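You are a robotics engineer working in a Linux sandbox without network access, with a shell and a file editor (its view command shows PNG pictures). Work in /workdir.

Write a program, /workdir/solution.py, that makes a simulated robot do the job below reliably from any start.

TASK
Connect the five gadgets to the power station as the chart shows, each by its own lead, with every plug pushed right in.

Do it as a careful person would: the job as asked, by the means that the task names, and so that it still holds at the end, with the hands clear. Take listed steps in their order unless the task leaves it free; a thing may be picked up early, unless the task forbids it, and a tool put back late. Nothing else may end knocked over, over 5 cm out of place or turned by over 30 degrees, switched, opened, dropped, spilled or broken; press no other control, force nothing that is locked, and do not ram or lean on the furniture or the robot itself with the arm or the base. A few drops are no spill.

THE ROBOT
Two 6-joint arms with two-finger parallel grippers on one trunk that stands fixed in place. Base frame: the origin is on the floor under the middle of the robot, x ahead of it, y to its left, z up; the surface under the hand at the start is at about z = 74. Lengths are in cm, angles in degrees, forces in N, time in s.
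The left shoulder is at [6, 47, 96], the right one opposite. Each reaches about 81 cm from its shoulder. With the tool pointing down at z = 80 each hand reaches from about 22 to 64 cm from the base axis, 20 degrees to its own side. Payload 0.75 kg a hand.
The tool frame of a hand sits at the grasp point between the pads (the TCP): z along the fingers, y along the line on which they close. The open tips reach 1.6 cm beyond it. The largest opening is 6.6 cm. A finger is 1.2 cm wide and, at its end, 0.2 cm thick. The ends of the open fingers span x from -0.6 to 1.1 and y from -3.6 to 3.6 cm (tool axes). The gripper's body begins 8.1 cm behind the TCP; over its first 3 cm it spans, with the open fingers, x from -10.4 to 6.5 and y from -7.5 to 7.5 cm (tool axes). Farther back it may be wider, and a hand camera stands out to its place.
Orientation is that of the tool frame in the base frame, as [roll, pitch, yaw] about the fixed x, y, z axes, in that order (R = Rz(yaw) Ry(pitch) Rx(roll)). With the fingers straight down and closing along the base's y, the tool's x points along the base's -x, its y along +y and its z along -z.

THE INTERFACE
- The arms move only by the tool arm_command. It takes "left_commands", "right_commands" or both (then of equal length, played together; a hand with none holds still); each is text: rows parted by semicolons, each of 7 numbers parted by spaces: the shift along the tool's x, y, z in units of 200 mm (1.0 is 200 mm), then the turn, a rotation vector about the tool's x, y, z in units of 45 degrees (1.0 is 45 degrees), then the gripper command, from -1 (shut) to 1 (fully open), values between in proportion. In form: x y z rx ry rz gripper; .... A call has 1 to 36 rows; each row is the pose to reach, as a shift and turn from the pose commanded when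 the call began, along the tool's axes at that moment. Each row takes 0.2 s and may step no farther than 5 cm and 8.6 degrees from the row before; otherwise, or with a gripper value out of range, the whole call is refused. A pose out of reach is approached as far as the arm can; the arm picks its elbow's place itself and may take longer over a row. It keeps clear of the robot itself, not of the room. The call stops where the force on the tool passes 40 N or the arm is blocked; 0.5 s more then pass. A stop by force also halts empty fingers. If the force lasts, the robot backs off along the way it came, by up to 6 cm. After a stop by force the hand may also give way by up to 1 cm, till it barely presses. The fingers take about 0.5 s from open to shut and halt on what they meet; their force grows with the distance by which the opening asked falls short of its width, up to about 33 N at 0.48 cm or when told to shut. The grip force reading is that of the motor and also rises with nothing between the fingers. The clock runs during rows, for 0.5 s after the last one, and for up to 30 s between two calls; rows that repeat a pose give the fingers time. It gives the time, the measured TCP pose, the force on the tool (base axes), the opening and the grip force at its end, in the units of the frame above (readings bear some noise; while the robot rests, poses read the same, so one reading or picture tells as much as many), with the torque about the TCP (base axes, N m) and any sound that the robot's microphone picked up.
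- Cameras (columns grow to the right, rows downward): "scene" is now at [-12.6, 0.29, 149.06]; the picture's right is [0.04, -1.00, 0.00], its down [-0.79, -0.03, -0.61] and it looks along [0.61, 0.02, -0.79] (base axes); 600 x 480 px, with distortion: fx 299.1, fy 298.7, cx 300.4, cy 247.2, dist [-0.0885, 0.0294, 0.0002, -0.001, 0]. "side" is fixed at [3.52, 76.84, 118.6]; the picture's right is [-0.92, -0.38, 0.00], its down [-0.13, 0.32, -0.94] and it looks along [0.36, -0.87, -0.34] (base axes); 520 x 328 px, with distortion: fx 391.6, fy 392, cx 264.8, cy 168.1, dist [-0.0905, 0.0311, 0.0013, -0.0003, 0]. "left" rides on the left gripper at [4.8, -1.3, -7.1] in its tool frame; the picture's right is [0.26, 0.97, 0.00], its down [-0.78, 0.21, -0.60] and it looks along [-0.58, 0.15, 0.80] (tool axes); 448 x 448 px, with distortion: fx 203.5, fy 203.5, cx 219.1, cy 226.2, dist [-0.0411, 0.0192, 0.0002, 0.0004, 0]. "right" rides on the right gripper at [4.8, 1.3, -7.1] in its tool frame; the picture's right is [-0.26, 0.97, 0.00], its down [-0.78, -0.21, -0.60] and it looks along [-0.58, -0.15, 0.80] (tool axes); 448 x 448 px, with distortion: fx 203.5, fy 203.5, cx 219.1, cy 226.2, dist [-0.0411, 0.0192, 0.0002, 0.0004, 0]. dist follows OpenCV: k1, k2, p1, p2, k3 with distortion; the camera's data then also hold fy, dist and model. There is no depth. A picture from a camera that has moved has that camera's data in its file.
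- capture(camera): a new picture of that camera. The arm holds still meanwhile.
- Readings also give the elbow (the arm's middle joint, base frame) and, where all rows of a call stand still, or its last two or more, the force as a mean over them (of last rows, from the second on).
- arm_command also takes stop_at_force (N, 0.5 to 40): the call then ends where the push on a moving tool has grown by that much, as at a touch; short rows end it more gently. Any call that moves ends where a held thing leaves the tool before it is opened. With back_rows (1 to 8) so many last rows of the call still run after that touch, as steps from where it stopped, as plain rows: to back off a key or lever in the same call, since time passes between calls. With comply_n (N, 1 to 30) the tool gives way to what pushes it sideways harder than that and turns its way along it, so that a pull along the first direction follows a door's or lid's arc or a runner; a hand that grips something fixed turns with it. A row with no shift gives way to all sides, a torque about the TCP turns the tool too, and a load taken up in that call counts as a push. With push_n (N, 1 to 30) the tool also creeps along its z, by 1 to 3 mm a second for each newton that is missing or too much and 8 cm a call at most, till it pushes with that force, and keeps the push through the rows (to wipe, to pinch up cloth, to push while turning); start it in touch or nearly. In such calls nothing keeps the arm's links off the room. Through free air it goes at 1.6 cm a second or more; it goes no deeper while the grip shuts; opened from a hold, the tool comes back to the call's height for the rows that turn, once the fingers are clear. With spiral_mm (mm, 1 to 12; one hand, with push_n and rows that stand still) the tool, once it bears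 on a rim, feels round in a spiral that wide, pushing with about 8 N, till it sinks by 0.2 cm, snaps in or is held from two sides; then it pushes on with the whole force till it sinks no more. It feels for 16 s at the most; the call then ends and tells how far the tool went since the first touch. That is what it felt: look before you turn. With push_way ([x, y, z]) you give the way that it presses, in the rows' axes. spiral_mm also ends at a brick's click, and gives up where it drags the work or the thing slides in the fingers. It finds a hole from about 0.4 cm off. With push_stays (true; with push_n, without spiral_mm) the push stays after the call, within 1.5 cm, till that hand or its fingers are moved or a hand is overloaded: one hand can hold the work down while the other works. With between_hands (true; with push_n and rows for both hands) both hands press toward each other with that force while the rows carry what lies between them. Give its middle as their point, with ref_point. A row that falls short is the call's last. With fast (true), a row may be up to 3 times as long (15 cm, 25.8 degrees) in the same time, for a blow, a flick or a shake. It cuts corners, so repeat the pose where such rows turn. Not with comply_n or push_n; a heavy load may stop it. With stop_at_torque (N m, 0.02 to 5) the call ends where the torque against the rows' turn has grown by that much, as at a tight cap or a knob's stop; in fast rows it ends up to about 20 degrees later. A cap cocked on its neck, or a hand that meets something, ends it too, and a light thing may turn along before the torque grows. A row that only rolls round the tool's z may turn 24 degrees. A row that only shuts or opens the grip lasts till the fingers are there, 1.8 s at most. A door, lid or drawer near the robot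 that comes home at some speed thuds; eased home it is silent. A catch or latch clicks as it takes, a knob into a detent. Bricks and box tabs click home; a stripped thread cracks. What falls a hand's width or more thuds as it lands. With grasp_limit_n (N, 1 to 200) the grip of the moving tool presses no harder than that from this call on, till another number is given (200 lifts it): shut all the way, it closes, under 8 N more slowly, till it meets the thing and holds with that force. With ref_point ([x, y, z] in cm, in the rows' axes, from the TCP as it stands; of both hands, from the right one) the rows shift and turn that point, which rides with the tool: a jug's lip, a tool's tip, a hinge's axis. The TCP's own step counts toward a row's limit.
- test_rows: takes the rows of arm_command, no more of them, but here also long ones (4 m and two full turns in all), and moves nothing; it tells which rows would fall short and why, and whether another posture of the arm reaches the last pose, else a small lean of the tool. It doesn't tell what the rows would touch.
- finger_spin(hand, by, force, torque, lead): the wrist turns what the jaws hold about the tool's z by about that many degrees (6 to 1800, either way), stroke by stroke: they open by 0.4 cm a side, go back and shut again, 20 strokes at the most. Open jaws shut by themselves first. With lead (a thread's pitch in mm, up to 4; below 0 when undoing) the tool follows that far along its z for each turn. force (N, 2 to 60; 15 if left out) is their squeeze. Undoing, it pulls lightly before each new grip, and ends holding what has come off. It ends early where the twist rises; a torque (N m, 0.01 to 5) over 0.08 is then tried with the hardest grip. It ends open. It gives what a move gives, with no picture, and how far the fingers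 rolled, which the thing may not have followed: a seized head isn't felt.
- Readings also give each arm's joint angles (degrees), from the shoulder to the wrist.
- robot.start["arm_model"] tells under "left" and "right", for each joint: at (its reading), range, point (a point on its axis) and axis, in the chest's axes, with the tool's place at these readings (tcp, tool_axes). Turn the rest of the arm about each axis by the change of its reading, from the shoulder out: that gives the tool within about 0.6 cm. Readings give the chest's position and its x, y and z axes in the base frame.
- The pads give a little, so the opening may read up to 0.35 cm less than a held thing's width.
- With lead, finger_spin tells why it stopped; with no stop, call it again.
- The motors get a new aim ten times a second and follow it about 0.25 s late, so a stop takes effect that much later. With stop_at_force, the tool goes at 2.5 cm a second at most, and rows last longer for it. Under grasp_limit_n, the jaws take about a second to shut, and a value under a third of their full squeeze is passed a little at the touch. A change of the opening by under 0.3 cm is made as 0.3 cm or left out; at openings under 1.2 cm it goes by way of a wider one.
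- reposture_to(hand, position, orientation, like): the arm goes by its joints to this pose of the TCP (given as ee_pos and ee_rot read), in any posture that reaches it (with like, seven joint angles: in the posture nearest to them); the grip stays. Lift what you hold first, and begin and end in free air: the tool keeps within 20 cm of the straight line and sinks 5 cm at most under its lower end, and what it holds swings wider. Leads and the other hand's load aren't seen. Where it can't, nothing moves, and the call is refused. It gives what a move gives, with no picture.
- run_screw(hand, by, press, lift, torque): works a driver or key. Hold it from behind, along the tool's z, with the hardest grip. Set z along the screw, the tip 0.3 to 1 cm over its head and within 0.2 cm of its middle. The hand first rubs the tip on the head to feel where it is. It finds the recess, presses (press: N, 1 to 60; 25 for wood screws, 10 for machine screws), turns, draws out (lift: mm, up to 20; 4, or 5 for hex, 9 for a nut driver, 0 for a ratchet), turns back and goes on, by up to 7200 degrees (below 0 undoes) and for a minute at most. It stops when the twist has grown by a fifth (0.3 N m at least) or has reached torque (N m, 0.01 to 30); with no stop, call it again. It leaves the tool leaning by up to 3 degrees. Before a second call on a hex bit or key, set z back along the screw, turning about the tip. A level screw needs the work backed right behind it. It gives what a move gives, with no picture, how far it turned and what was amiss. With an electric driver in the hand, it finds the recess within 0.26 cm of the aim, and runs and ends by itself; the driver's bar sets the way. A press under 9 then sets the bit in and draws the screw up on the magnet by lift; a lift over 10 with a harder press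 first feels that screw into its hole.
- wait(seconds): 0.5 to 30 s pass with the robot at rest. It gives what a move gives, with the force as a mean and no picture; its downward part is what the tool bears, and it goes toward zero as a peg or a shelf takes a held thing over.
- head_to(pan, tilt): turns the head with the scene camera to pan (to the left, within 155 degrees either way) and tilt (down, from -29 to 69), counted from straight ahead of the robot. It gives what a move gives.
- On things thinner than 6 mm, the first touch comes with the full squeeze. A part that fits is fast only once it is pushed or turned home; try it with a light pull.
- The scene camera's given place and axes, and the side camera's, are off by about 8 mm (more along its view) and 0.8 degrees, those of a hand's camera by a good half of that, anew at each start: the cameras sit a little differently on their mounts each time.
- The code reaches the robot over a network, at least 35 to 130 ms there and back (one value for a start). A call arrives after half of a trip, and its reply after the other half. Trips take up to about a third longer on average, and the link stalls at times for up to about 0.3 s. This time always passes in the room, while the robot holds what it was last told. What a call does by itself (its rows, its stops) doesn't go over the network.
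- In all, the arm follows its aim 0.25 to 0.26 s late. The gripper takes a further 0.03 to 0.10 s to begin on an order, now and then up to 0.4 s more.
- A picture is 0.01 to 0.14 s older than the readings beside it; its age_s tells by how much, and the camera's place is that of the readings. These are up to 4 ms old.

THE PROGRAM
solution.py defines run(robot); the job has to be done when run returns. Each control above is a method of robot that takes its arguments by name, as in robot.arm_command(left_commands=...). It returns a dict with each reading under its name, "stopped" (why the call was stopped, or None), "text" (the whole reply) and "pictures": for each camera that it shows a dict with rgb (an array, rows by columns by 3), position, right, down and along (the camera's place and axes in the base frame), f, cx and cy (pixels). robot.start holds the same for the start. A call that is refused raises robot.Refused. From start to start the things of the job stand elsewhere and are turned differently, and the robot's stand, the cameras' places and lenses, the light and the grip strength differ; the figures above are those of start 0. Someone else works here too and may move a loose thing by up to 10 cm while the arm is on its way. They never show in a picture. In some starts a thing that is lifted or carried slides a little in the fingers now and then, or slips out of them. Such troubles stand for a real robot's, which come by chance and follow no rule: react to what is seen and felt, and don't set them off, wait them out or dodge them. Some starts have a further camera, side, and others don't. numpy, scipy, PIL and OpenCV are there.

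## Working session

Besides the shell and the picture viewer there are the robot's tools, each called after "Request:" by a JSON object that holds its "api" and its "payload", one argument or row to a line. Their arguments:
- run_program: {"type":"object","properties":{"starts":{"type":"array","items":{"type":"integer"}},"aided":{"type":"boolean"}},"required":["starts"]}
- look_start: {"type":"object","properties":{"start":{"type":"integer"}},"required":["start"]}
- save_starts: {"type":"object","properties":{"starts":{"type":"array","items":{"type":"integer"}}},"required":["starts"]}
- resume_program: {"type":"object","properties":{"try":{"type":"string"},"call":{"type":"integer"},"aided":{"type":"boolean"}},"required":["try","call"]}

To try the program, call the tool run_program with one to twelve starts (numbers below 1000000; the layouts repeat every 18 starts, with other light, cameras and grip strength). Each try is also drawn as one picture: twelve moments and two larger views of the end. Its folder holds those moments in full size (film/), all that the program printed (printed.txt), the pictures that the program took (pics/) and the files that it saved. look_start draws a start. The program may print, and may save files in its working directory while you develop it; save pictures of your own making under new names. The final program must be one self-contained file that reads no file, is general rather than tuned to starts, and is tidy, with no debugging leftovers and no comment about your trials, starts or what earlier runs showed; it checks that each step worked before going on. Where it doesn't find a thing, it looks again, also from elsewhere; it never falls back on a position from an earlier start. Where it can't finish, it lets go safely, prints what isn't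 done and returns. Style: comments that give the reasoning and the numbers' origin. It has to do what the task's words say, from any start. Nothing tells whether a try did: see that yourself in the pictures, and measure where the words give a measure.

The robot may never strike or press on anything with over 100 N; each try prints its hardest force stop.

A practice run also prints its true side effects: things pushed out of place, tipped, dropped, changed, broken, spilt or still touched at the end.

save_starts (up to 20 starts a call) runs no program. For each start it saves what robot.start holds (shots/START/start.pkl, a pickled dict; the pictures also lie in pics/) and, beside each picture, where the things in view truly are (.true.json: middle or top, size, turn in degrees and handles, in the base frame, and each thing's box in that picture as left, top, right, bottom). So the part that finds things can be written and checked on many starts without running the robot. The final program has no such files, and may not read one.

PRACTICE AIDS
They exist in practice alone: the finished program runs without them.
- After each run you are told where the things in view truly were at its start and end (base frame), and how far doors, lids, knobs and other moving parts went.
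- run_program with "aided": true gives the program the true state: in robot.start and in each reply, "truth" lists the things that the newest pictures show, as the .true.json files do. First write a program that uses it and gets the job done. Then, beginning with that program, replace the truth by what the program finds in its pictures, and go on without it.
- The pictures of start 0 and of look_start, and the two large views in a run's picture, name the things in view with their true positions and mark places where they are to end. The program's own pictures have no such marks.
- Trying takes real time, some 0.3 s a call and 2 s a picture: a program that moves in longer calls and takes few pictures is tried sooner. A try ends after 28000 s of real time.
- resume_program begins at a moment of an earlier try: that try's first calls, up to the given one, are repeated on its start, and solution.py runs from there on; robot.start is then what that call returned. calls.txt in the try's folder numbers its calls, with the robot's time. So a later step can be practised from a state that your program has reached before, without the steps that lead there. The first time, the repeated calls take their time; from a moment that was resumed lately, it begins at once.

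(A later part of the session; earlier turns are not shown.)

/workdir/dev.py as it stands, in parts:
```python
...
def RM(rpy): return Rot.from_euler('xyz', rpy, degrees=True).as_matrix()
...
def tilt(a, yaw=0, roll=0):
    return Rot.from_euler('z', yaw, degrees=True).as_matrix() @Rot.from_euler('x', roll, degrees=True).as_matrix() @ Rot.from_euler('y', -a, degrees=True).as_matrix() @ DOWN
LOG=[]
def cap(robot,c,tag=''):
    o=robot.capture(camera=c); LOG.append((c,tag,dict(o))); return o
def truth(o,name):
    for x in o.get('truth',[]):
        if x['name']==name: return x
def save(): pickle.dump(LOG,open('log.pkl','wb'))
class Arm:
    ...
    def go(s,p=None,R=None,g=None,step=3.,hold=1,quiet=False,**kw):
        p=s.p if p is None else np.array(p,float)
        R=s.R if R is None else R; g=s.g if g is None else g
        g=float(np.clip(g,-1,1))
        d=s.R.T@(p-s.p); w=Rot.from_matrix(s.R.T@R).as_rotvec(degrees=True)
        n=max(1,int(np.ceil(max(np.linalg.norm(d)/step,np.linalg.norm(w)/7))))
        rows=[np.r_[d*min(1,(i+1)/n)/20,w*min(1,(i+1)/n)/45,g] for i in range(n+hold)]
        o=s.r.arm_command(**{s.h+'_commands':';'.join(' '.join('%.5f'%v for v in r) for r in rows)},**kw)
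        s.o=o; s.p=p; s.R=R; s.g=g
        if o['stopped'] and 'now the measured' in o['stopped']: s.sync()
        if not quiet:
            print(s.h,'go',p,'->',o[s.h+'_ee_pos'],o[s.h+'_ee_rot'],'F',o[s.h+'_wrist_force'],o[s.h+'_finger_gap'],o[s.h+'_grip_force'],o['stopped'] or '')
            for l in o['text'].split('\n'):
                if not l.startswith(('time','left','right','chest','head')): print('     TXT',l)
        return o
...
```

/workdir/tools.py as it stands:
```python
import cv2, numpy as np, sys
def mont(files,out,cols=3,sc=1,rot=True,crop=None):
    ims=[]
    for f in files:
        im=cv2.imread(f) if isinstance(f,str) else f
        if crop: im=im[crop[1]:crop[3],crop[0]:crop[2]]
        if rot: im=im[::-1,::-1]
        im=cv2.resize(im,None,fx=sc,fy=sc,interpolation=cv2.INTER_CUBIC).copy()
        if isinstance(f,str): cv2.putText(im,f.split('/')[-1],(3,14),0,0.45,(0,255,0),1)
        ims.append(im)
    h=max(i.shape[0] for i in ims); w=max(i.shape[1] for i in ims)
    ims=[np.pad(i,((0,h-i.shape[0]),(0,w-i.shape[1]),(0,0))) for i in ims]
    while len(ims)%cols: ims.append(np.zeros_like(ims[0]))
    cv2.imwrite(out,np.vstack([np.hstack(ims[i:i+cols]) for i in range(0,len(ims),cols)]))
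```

View /workdir/tmp/a.png

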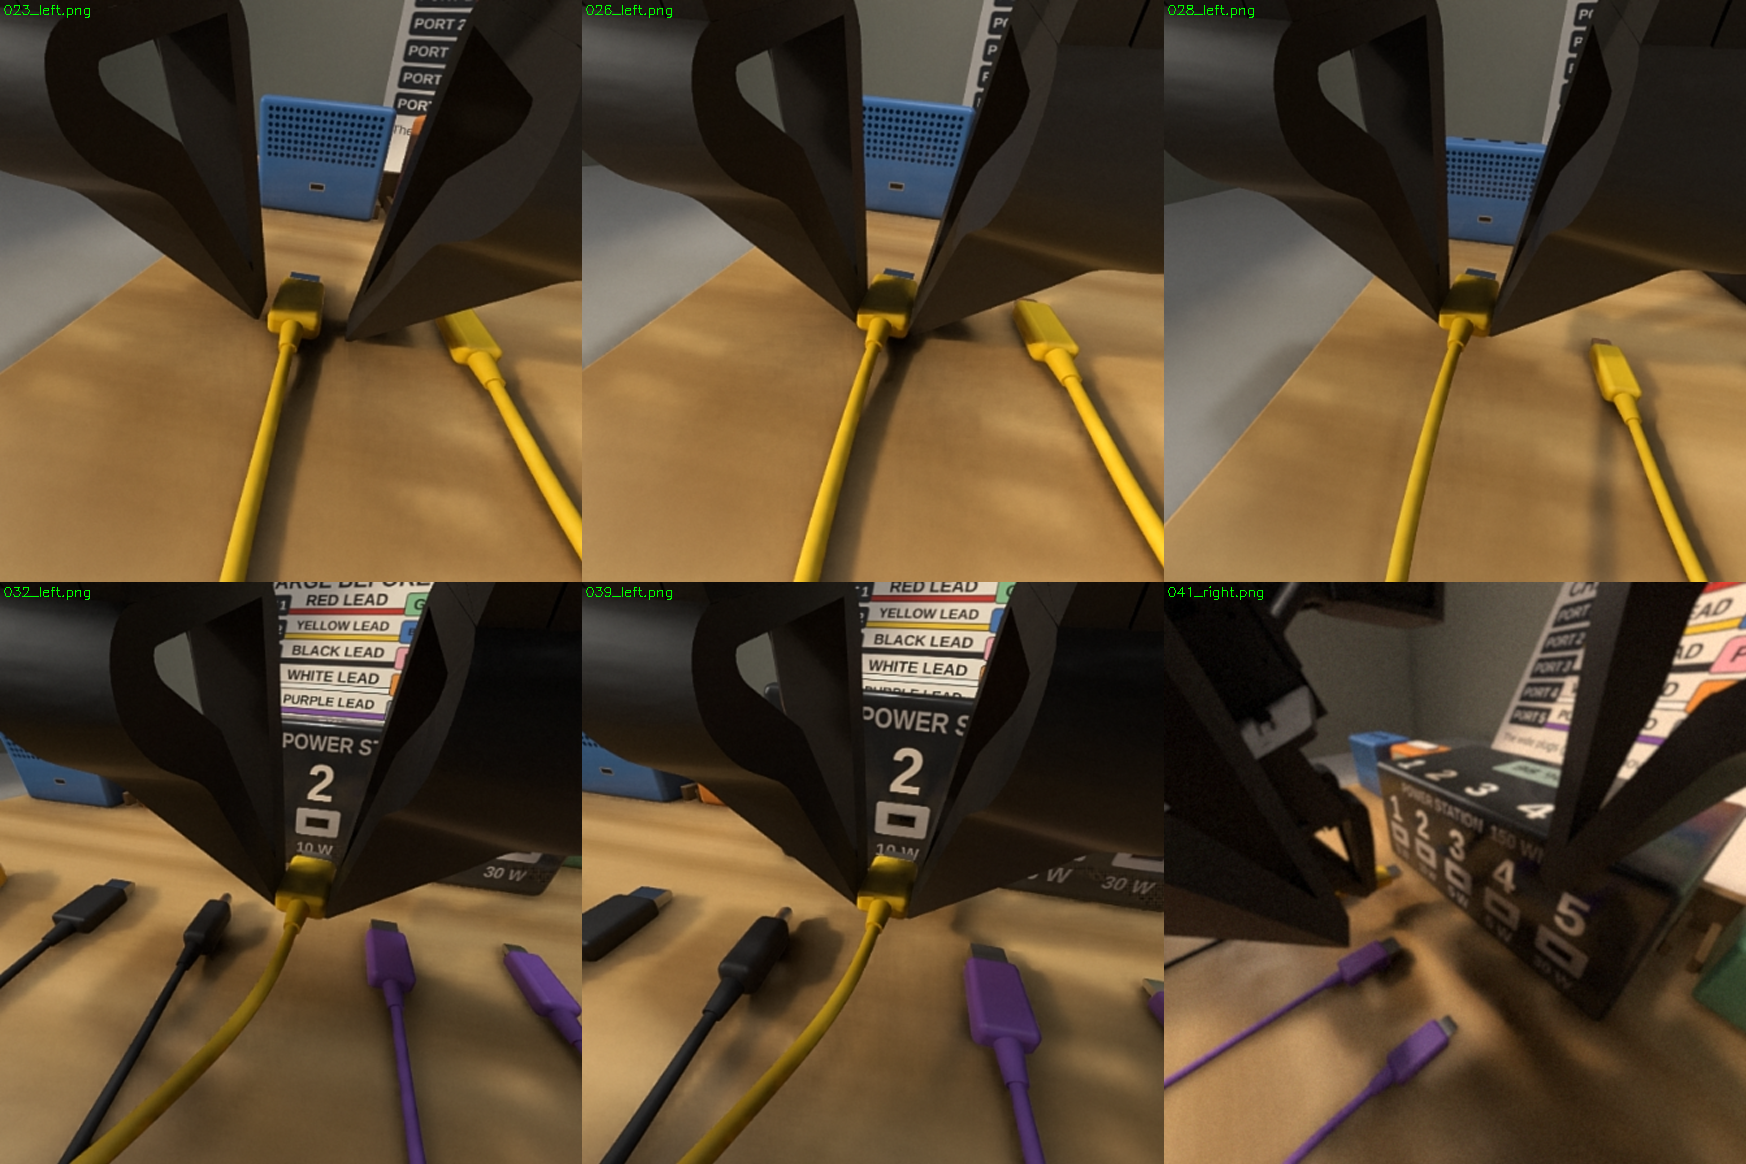

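```bash
cd /workdir; cat > solution.py <<'EOF'
import sys; sys.path.insert(0,'/workdir')
from dev import *
def run(robot):
    L=Arm(robot,'left'); R=Arm(robot,'right')
    c=np.array(truth(robot.start,'purple wide plug')['centre'])-[38.6,0.9,75.3]
    L.go([28,40,98],tilt(0),quiet=True); R.go([28,-40,98],tilt(0),quiet=True)
    robot.head_to(pan=0,tilt=50); cap(robot,'scene')
    rng=np.random.default_rng(int(abs(c[0]*100+c[1]*10)))
    for A,ys in ((L,[28,18,9,3]),(R,[-33,-24,-15,-5])):
        s=1 if A is L else -1
        A.go([30,s*25,86],tilt(0),quiet=True)
        for g in (1,0.3,-0.2,-0.6,-1):
            A.go(g=g,hold=2,quiet=True); cap(robot,A.h,'finger')
        for y in ys:
            fx=38 if abs(y)<13 or y<-30 else 42
            for p,t in (([35,y,90],10),([fx-3,y,85],20),([fx,y+rng.uniform(-2,2),81],20),([fx+1,y,79.5],30),([fx-4,y,80],rng.uniform(10,30))):
                A.go(np.array(p)+c,tilt(t,rng.uniform(-8,8)),g=1,quiet=True); cap(robot,A.h,'view')
        A.go(A.p+[-5,0,8],quiet=True); A.go([28,s*40,98],tilt(0),quiet=True)
    save()
EOF
```

```text
(no output)
```

Request:
{"api": "run_program", "payload": {
  "starts": [0,2,3,13],
  "aided": true
}}

```text
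start 0: the program ran to its end; ended at 92 s after 110 calls; force stops 0; side effects: none; picture: runs/006_start0/film.png
truly, at the start (base frame, cm): red charging lead middle [27.2, -15.5, 75.1]; red wide plug middle [38.6, -12.6, 75.3], turned -90.0 degrees; red small plug middle [38.6, -18.4, 75.5], turned -90.0 degrees; yellow charging lead middle [27.2, 25.0, 75.1]; yellow wide plug middle [38.6, 27.9, 75.3], turned -90.0 degrees; yellow small plug middle [38.5, 22.1, 75.3], turned -90.0 degrees; black charging lead middle [27.2, 11.5, 75.1]; black wide plug middle [38.6, 14.4, 75.3], turned -90.0 degrees; black small plug middle [38.6, 8.6, 75.5], turned -90.0 degrees; white charging lead middle [27.2, -29.0, 75.1]; white wide plug middle [38.6, -26.1, 75.3], turned -90.0 degrees; white small plug middle [38.5, -31.9, 75.3], turned -90.0 degrees; purple charging lead middle [27.2, -2.0, 75.1]; purple wide plug middle [38.6, 0.9, 75.3], turned -90.0 degrees; purple small plug middle [38.5, -4.9, 75.3], turned -90.0 degrees; charging board middle [37.7, -2.0, 76.0], turned -90.0 degrees
truly, at the end (base frame, cm): red charging lead middle [27.2, -15.5, 75.1]; red wide plug middle [38.6, -12.6, 75.3], turned -90.0 degrees; red small plug middle [38.6, -18.4, 75.5], turned -90.0 degrees; yellow charging lead middle [27.2, 25.0, 75.1]; yellow wide plug middle [38.6, 27.9, 75.3], turned -90.0 degrees; yellow small plug middle [38.5, 22.1, 75.3], turned -90.0 degrees; black charging lead middle [27.2, 11.5, 75.1]; black wide plug middle [38.6, 14.4, 75.3], turned -90.0 degrees; black small plug middle [38.6, 8.6, 75.5], turned -90.0 degrees; white charging lead middle [27.2, -29.0, 75.1]; white wide plug middle [38.6, -26.1, 75.3], turned -90.0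 degrees; white small plug middle [38.5, -31.9, 75.3], turned -90.0 degrees; purple charging lead middle [27.2, -2.0, 75.1]; purple wide plug middle [38.6, 0.9, 75.3], turned -90.0 degrees; purple small plug middle [38.5, -4.9, 75.3], turned -90.0 degrees; battery pack middle [51.6, -34.0, 76.9], turned -90.0 degrees

start 2: the program ran to its end; ended at 92 s after 110 calls; force stops 0; side effects: none; picture: runs/006_start2/film.png
truly, at the start (base frame, cm): red charging lead middle [27.2, -20.5, 75.1]; red wide plug middle [38.6, -17.6, 75.3], turned -90.0 degrees; red small plug middle [38.6, -23.4, 75.5], turned -90.0 degrees; yellow charging lead middle [27.2, 20.0, 75.1]; yellow wide plug middle [38.6, 22.9, 75.3], turned -90.0 degrees; yellow small plug middle [38.5, 17.1, 75.3], turned -90.0 degrees; black charging lead middle [27.2, 6.5, 75.1]; black wide plug middle [38.6, 9.4, 75.3], turned -90.0 degrees; black small plug middle [38.6, 3.6, 75.5], turned -90.0 degrees; white charging lead middle [27.2, -34.0, 75.1]; white wide plug middle [38.6, -31.1, 75.3], turned -90.0 degrees; white small plug middle [38.5, -36.9, 75.3], turned -90.0 degrees; purple charging lead middle [27.2, -7.0, 75.1]; purple wide plug middle [38.6, -4.1, 75.3], turned -90.0 degrees; purple small plug middle [38.5, -9.9, 75.3], turned -90.0 degrees; charging board middle [37.7, -7.0, 76.0], turned -90.0 degrees
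truly, at the end (base frame, cm): red charging lead middle [27.2, -20.5, 75.1]; red wide plug middle [38.6, -17.6, 75.3], turned -90.0 degrees; red small plug middle [38.6, -23.4, 75.5], turned -90.0 degrees; yellow charging lead middle [27.2, 20.0, 75.1]; yellow wide plug middle [38.6, 22.9, 75.3], turned -90.0 degrees; yellow small plug middle [38.5, 17.1, 75.3], turned -90.0 degrees; black charging lead middle [27.2, 6.5, 75.1]; black wide plug middle [38.6, 9.4, 75.3], turned -90.0 degrees; black small plug middle [38.6, 3.6, 75.5], turned -90.0 degrees; white charging lead middle [27.2, -34.0, 75.1]; white wide plug middle [38.6, -31.1, 75.3], turned -90.0 degrees; white small plug middle [38.5, -36.9, 75.3], turned -90.0 degrees; purple charging lead middle [27.2, -7.0, 75.1]; purple wide plug middle [38.6, -4.1, 75.3], turned -90.0 degrees; purple small plug middle [38.5, -9.9, 75.3], turned -90.0 degrees; battery pack middle [51.6, -39.0, 76.9], turned -90.0 degrees

start 3: the program ran to its end; ended at 100 s after 110 calls; force stops 0; side effects: none; picture: runs/006_start3/film.png
truly, at the start (base frame, cm): red charging lead middle [32.2, -10.5, 75.1]; red wide plug middle [43.6, -7.6, 75.3], turned -90.0 degrees; red small plug middle [43.6, -13.4, 75.5], turned -90.0 degrees; yellow charging lead middle [32.2, 30.0, 75.1]; yellow wide plug middle [43.6, 32.9, 75.3], turned -90.0 degrees; yellow small plug middle [43.5, 27.1, 75.3], turned -90.0 degrees; black charging lead middle [32.2, 16.5, 75.1]; black wide plug middle [43.6, 19.4, 75.3], turned -90.0 degrees; black small plug middle [43.6, 13.6, 75.5], turned -90.0 degrees; white charging lead middle [32.2, -24.0, 75.1]; white wide plug middle [43.6, -21.1, 75.3], turned -90.0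 degrees; white small plug middle [43.5, -26.9, 75.3], turned -90.0 degrees; purple charging lead middle [32.2, 3.0, 75.1]; purple wide plug middle [43.6, 5.9, 75.3], turned -90.0 degrees; purple small plug middle [43.5, 0.1, 75.3], turned -90.0 degrees; charging board middle [42.7, 3.0, 76.0], turned -90.0 degrees
truly, at the end (base frame, cm): red charging lead middle [32.2, -10.5, 75.1]; red wide plug middle [43.6, -7.6, 75.3], turned -90.0 degrees; red small plug middle [43.6, -13.4, 75.5], turned -90.0 degrees; yellow charging lead middle [32.2, 30.0, 75.1]; yellow wide plug middle [43.6, 32.9, 75.3], turned -90.0 degrees; yellow small plug middle [43.5, 27.1, 75.3], turned -90.0 degrees; black charging lead middle [32.2, 16.5, 75.1]; black wide plug middle [43.6, 19.4, 75.3], turned -90.0 degrees; black small plug middle [43.6, 13.6, 75.5], turned -90.0 degrees; white charging lead middle [32.2, -24.0, 75.1]; white wide plug middle [43.6, -21.1, 75.3], turned -90.0 degrees; white small plug middle [43.5, -26.9, 75.3], turned -90.0 degrees; purple charging lead middle [32.2, 3.0, 75.1]; purple wide plug middle [43.6, 5.9, 75.3], turned -90.0 degrees; purple small plug middle [43.5, 0.1, 75.3], turned -90.0 degrees; battery pack middle [56.6, -29.0, 76.9], turned -90.0 degrees

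start 13: the program ran to its end; ended at 93 s after 110 calls; force stops 0; side effects: none; picture: runs/006_start13/film.png
truly, at the start (base frame, cm): red charging lead middle [32.2, -10.5, 75.1]; red wide plug middle [43.6, -7.6, 75.3], turned -90.0 degrees; red small plug middle [43.6, -13.4, 75.5], turned -90.0 degrees; yellow charging lead middle [32.2, 30.0, 75.1]; yellow wide plug middle [43.6, 32.9, 75.3], turned -90.0 degrees; yellow small plug middle [43.5, 27.1, 75.3], turned -90.0 degrees; black charging lead middle [32.2, 16.5, 75.1]; black wide plug middle [43.6, 19.4, 75.3], turned -90.0 degrees; black small plug middle [43.6, 13.6, 75.5], turned -90.0 degrees; white charging lead middle [32.2, -24.0, 75.1]; white wide plug middle [43.6, -21.1, 75.3], turned -90.0 degrees; white small plug middle [43.5, -26.9, 75.3], turned -90.0 degrees; purple charging lead middle [32.2, 3.0, 75.1]; purple wide plug middle [43.6, 5.9, 75.3], turned -90.0 degrees; purple small plug middle [43.5, 0.1, 75.3], turned -90.0 degrees; charging board middle [42.7, 3.0, 76.0], turned -90.0 degrees
truly, at the end (base frame, cm): red charging lead middle [32.2, -10.5, 75.1]; red wide plug middle [43.6, -7.6, 75.3], turned -90.0 degrees; red small plug middle [43.6, -13.4, 75.5], turned -90.0 degrees; yellow charging lead middle [32.2, 30.0, 75.1]; yellow wide plug middle [43.6, 32.9, 75.3], turned -90.0 degrees; yellow small plug middle [43.5, 27.1, 75.3], turned -90.0 degrees; black charging lead middle [32.2, 16.5, 75.1]; black wide plug middle [43.6, 19.4, 75.3], turned -90.0 degrees; black small plug middle [43.6, 13.6, 75.5], turned -90.0 degrees; white charging lead middle [32.2, -24.0, 75.1]; white wide plug middle [43.6, -21.1, 75.3], turned -90.0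 degrees; white small plug middle [43.5, -26.9, 75.3], turned -90.0 degrees; purple charging lead middle [32.2, 3.0, 75.1]; purple wide plug middle [43.6, 5.9, 75.3], turned -90.0 degrees; purple small plug middle [43.5, 0.1, 75.3], turned -90.0 degrees; battery pack middle [56.6, -29.0, 76.9], turned -90.0 degrees
```

```bash
cd /workdir; python3 -c "
from tools import *
import pickle
ims=[]
for s in (0,2,3,13):
    L=pickle.load(open(f'runs/006_start{s}/log.pkl','rb'))
    for i in (3,17,38,41):
        c,t,o=L[i]; ims.append(o['pictures'][c]['rgb'][:,:,::-1])
mont(ims,'tmp/a.png',4,0.9)
"
```

```text
(no output)
```

View /workdir/tmp/a.png

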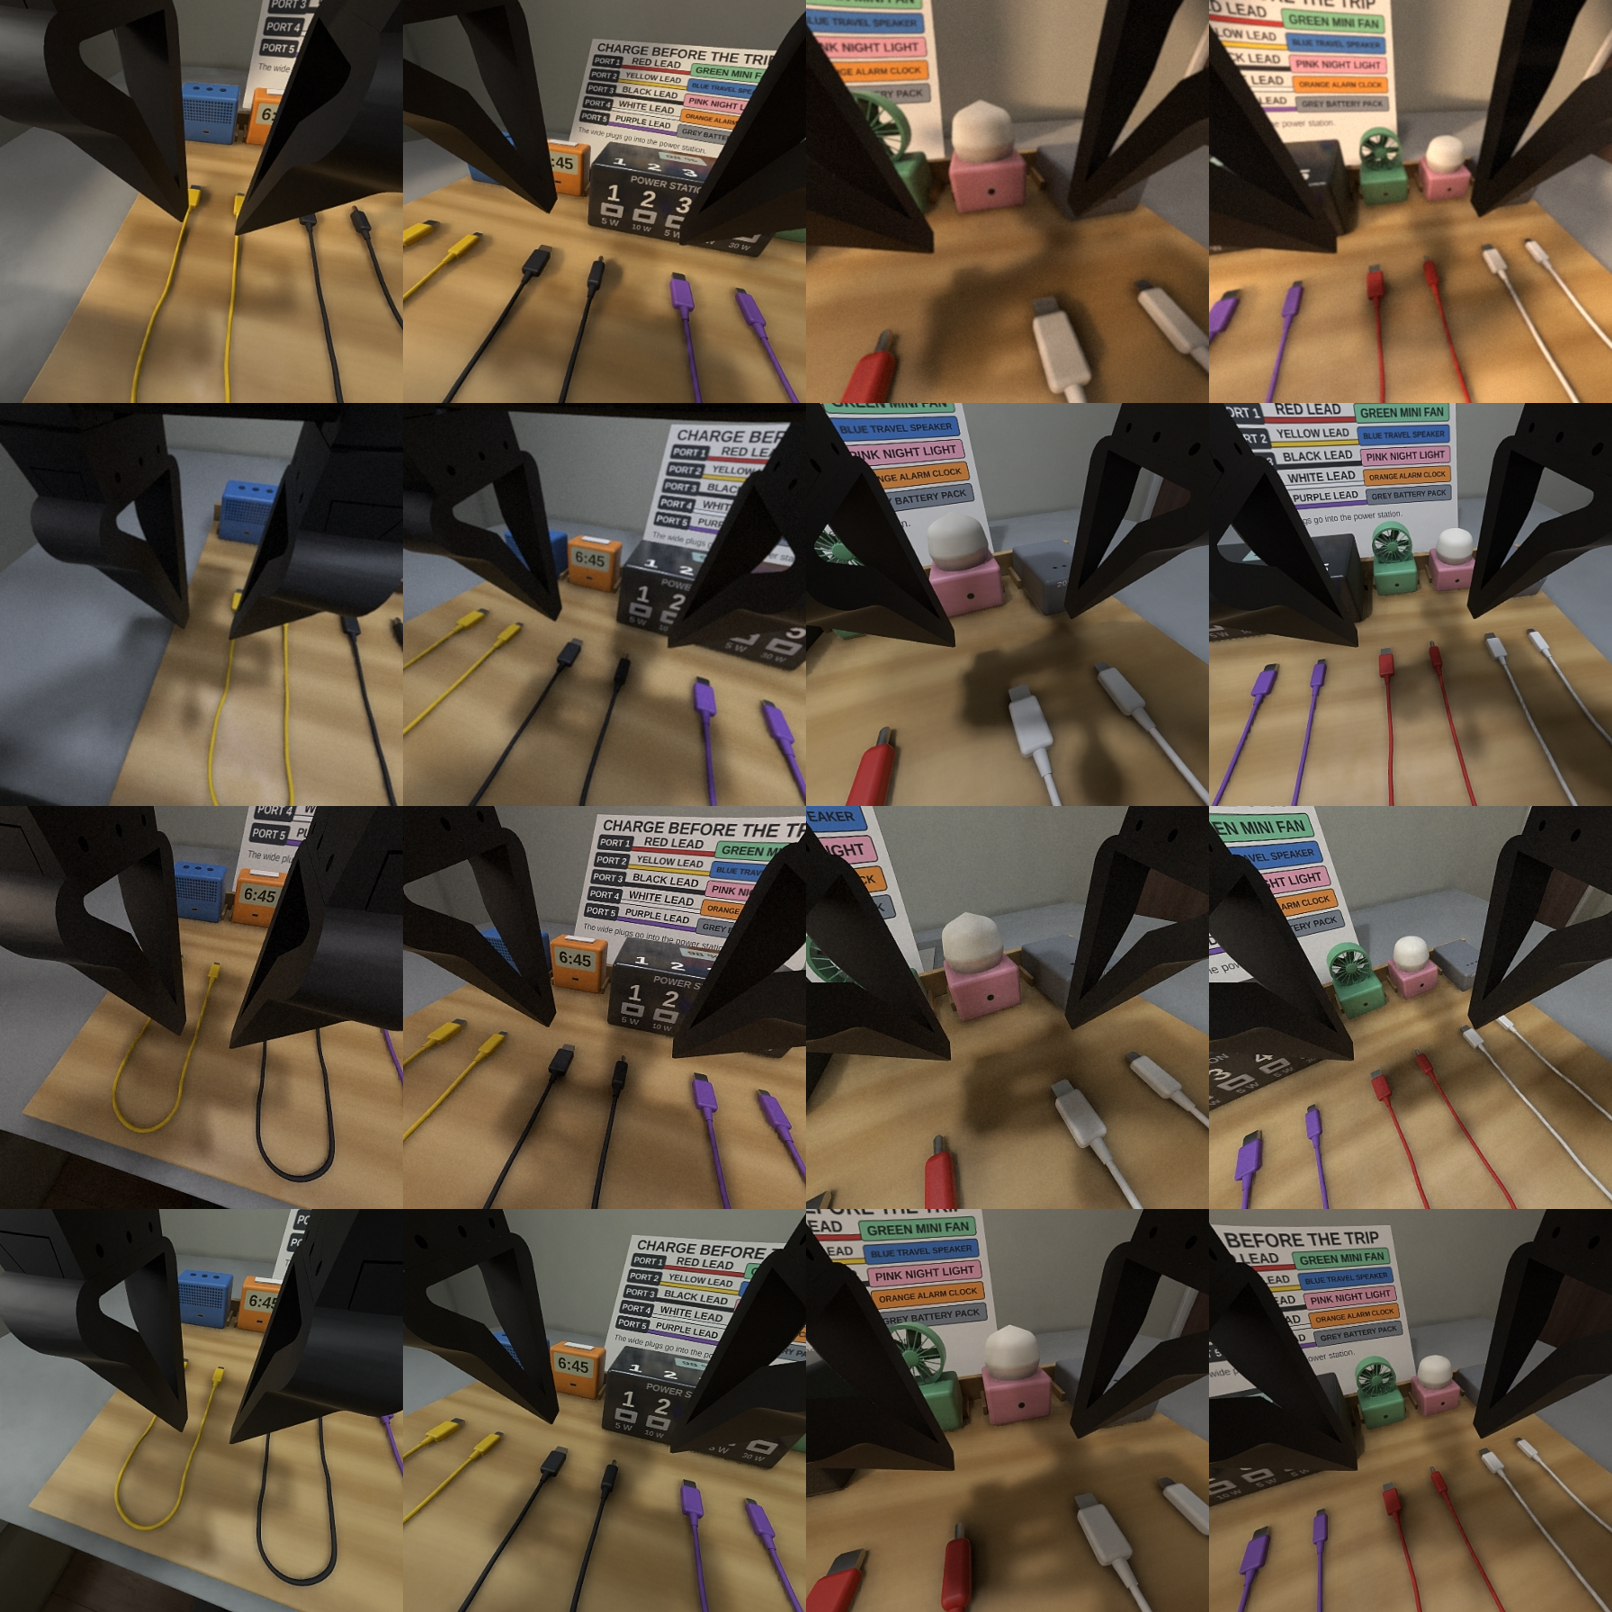

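```bash
cd /workdir; python3 -c "
from gt import *
from dev import RM
for s in range(18):
    d=pickle.load(open(f'shots/{s}/start.pkl','rb'))
    out=[]
    for c in ('left','right'):
        p=d['pictures'][c]; R=RM(d[c+'_ee_rot'])
        out+=[R.T@(p['position']-np.array(d[c+'_ee_pos'])),R.T@p['along'],R.T@p['right']]
    print(s,*out)
"
```

```text
0 [ 4.69 -1.31 -6.99] [-0.58  0.15  0.8 ] [ 0.26  0.97 -0.  ] [ 4.78  1.2  -7.17] [-0.58 -0.15  0.8 ] [-0.26  0.97 -0.  ]
1 [ 4.7  -1.27 -7.01] [-0.58  0.15  0.8 ] [ 0.26  0.97 -0.  ] [ 4.73  1.21 -7.15] [-0.58 -0.15  0.8 ] [-0.26  0.97 -0.  ]
2 [ 4.76 -1.35 -7.02] [-0.58  0.15  0.8 ] [ 0.26  0.97 -0.  ] [ 4.84  1.2  -7.17] [-0.58 -0.15  0.8 ] [-0.25  0.97  0.  ]
3 [ 4.91 -1.25 -7.02] [-0.58  0.15  0.8 ] [0.26 0.97 0.  ] [ 4.86  1.35 -7.15] [-0.58 -0.15  0.8 ] [-0.26  0.97 -0.  ]
4 [ 4.74 -1.33 -7.04] [-0.58  0.15  0.8 ] [0.26 0.97 0.  ] [ 4.8   1.15 -7.16] [-0.58 -0.15  0.8 ] [-0.25  0.97  0.  ]
5 [ 4.77 -1.33 -7.04] [-0.58  0.15  0.8 ] [0.26 0.97 0.  ] [ 4.83  1.22 -7.13] [-0.58 -0.15  0.8 ] [-0.25  0.97  0.  ]
6 [ 4.72 -1.29 -7.02] [-0.58  0.15  0.8 ] [0.25 0.97 0.  ] [ 4.76  1.2  -7.16] [-0.58 -0.15  0.8 ] [-0.26  0.97  0.  ]
7 [ 4.82 -1.22 -7.  ] [-0.58  0.15  0.8 ] [ 0.26  0.97 -0.  ] [ 4.79  1.36 -7.15] [-0.58 -0.15  0.8 ] [-0.26  0.97  0.  ]
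8 [ 4.82 -1.19 -7.03] [-0.58  0.15  0.8 ] [ 0.26  0.97 -0.  ] [ 4.75  1.35 -7.13] [-0.58 -0.15  0.8 ] [-0.26  0.97 -0.  ]
9 [ 4.82 -1.19 -7.03] [-0.58  0.15  0.8 ] [0.26 0.97 0.  ] [ 4.75  1.35 -7.16] [-0.58 -0.15  0.8 ] [-0.25  0.97  0.  ]
10 [ 4.77 -1.22 -7.06] [-0.58  0.15  0.8 ] [0.25 0.97 0.  ] [ 4.73  1.27 -7.11] [-0.58 -0.15  0.8 ] [-0.26  0.97  0.  ]
11 [ 4.87 -1.3  -7.03] [-0.58  0.15  0.8 ] [0.26 0.97 0.  ] [ 4.86  1.28 -7.14] [-0.58 -0.15  0.8 ] [-0.26  0.97  0.  ]
12 [ 4.85 -1.18 -7.04] [-0.58  0.15  0.8 ] [0.26 0.97 0.  ] [ 4.78  1.34 -7.15] [-0.58 -0.15  0.8 ] [-0.26  0.97 -0.  ]
13 [ 4.87 -1.28 -7.06] [-0.58  0.15  0.8 ] [0.26 0.97 0.  ] [ 4.86  1.33 -7.14] [-0.58 -0.15  0.8 ] [-0.26  0.97  0.  ]
14 [ 4.59 -1.24 -6.64] [-0.58  0.15  0.8 ] [ 0.26  0.97 -0.  ] [ 4.88  1.28 -7.12] [-0.58 -0.15  0.8 ] [-0.26  0.97 -0.  ]
15 [ 4.74 -1.25 -7.07] [-0.58  0.15  0.8 ] [ 0.26  0.97 -0.  ] [ 4.73  1.28 -7.15] [-0.58 -0.15  0.8 ] [-0.26  0.97 -0.  ]
16 [ 4.78 -1.33 -7.03] [-0.58  0.15  0.8 ] [0.26 0.97 0.  ] [ 4.83  1.2  -7.15] [-0.58 -0.15  0.8 ] [-0.26  0.97 -0.  ]
17 [ 4.8  -1.21 -7.01] [-0.58  0.16  0.8 ] [ 0.26  0.97 -0.  ] [ 4.77  1.31 -7.13] [-0.58 -0.15  0.8 ] [-0.25  0.97 -0.  ]
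```

```bash
cd /workdir; python3 -c "
from tools import *
import pickle
ims=[]
L=pickle.load(open(f'runs/006_start13/log.pkl','rb'))
for i in (1,2,4,26,27,30):
    c,t,o=L[i]; im=o['pictures'][c]['rgb'][:,:,::-1]; print(c,t,o[c+'_finger_gap'])
    im=(255*(im/255.)**0.55).astype(np.uint8)
    im=cv2.resize(im,None,fx=1.4,fy=1.4,interpolation=cv2.INTER_CUBIC)
    for k in range(0,448,50):
        cv2.putText(im,str(k),(int(k*1.4),10),0,0.35,(0,255,0),1); cv2.putText(im,str(k),(0,int(k*1.4)+4),0,0.35,(0,255,0),1)
        for j in range(0,448,50): cv2.circle(im,(int(k*1.4),int(j*1.4)),1,(0,255,0),-1)
    ims.append(im)
mont(ims,'tmp/a.png',3,1,rot=False)
"
```

```text
Traceback (most recent call last):
  File "<string>", line 7, in <module>
    c,t,o=L[i]; im=o['pictures'][c]['rgb'][:,:,::-1]; print(c,t,o[c+'_finger_gap'])
                                                                ~^^^^^^^^^^^^^^^^^
KeyError: 'left_finger_gap'
```

View /workdir/tmp/a.png

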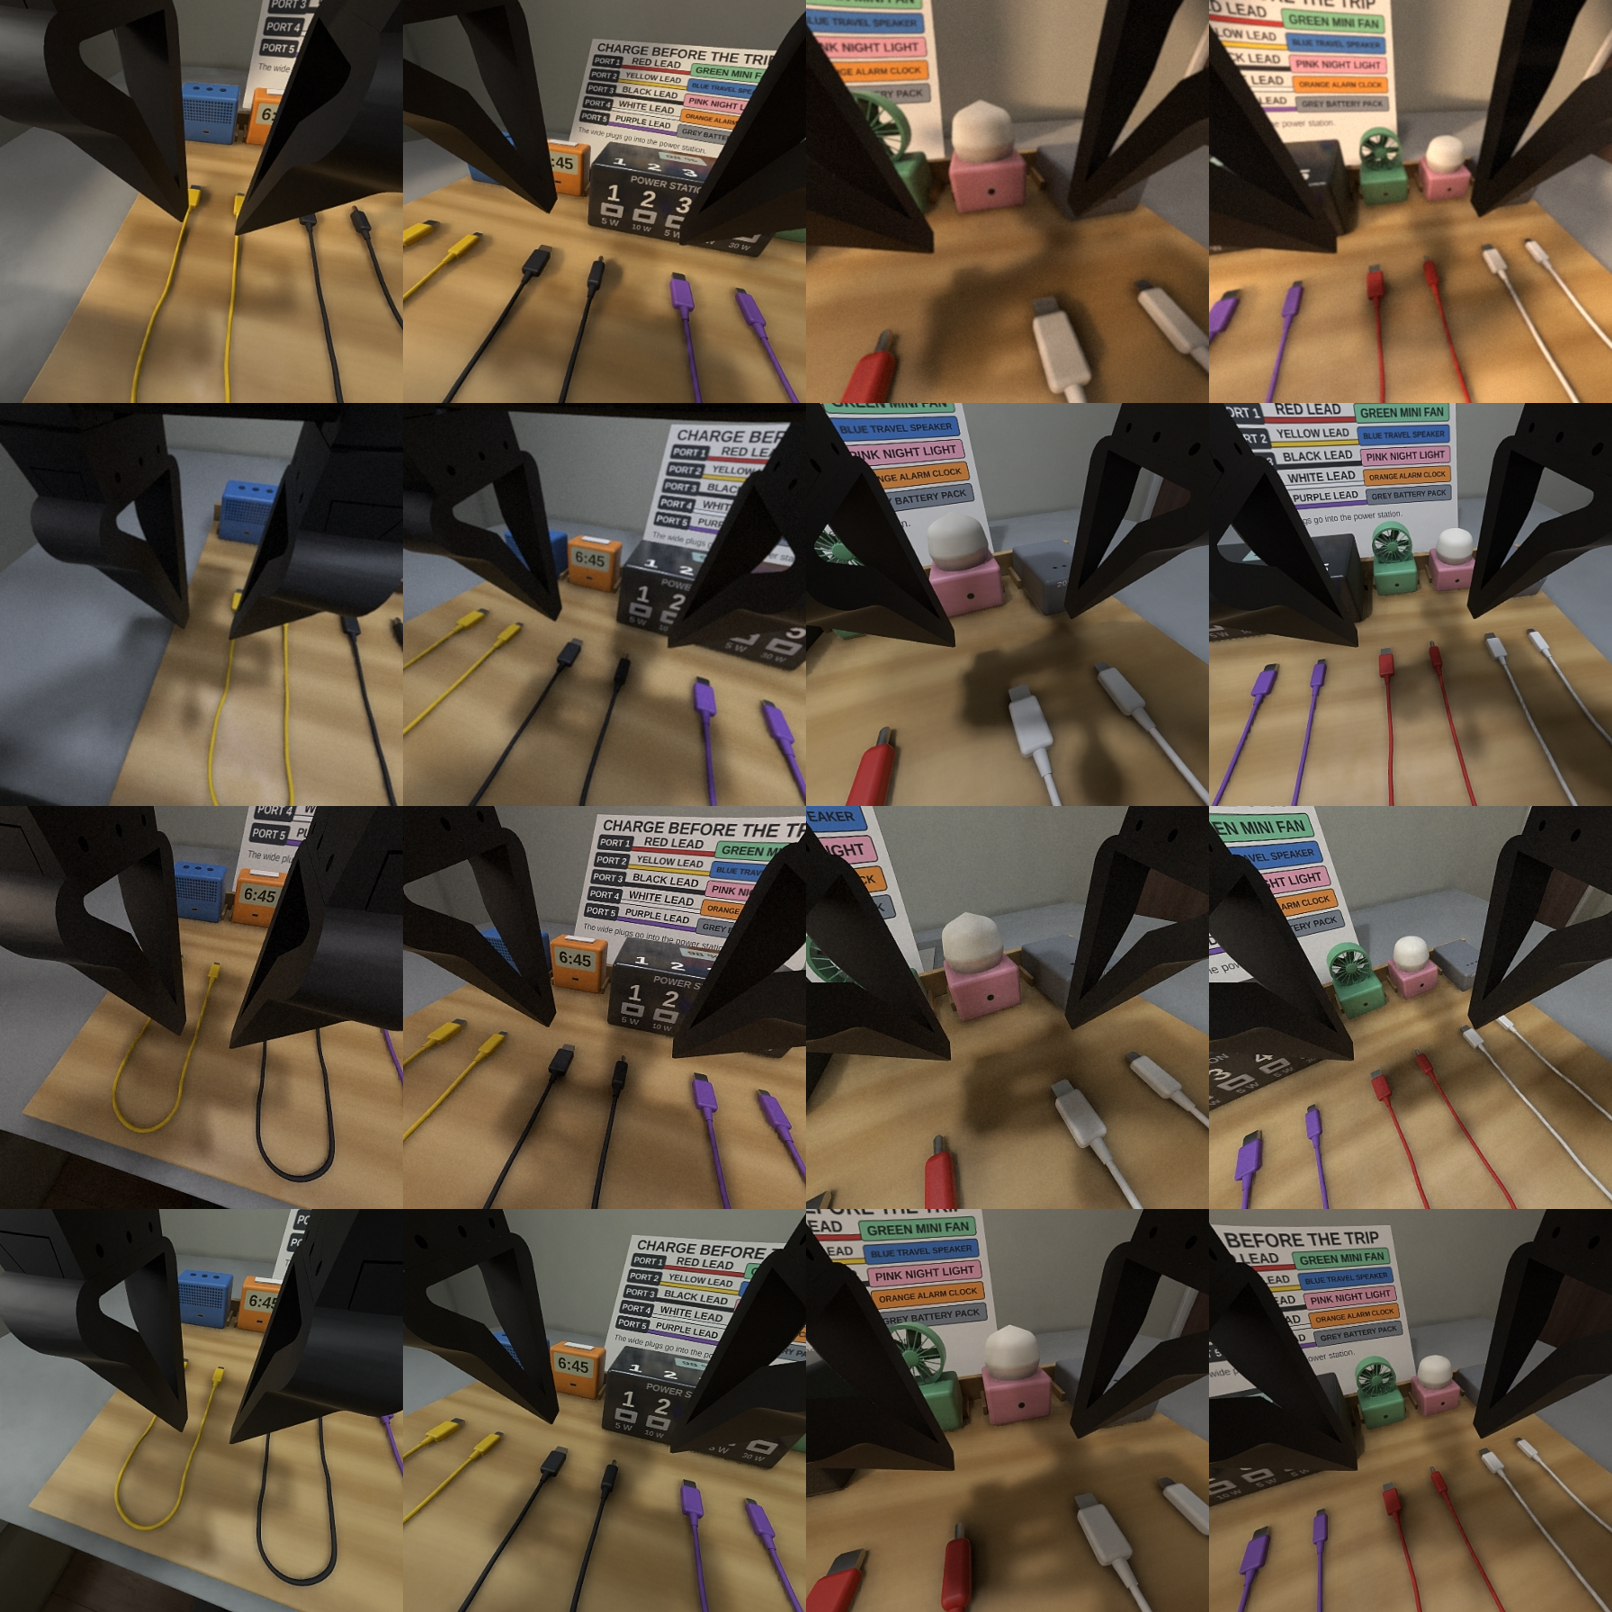

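```bash
cd /workdir; python3 - <<'EOF'
import re
s=open('dev.py').read()
s=s.replace("o=robot.capture(camera=c); LOG.append((c,tag,dict(o))); return o","o=robot.capture(camera=c); LOG.append((c,tag,{**LAST,**o})); return o")
s=s.replace("LOG=[]","LOG=[]; LAST={}").replace("        s.o=o; s.p=p;","        LAST.update(o); s.o=o; s.p=p;")
open('dev.py','w').write(s)
EOF
python3 -c "
from tools import *
import pickle
ims=[]
L=pickle.load(open(f'runs/006_start13/log.pkl','rb'))
print(L[1][2]['text'], L[1][2].keys())
for i in (1,2,4,26,27,30):
    c,t,o=L[i]; im=o['pictures'][c]['rgb'][:,:,::-1]
    im=(255*(im/255.)**0.55).astype(np.uint8)
    im=cv2.resize(im,None,fx=1.2,fy=1.2,interpolation=cv2.INTER_CUBIC)
    for k in range(0,448,50):
        cv2.putText(im,str(k),(int(k*1.2),10),0,0.35,(0,255,0),1); cv2.putText(im,str(k),(0,int(k*1.2)+4),0,0.35,(0,255,0),1)
        for j in range(0,448,50): cv2.circle(im,(int(k*1.2),int(j*1.2)),1,(0,255,0),-1)
    ims.append(im)
mont(ims,'tmp/b.png',3,1,rot=False)
"
```

```text
taken dict_keys(['stopped', 'text', 'taken', 'truth', 'pictures'])
```

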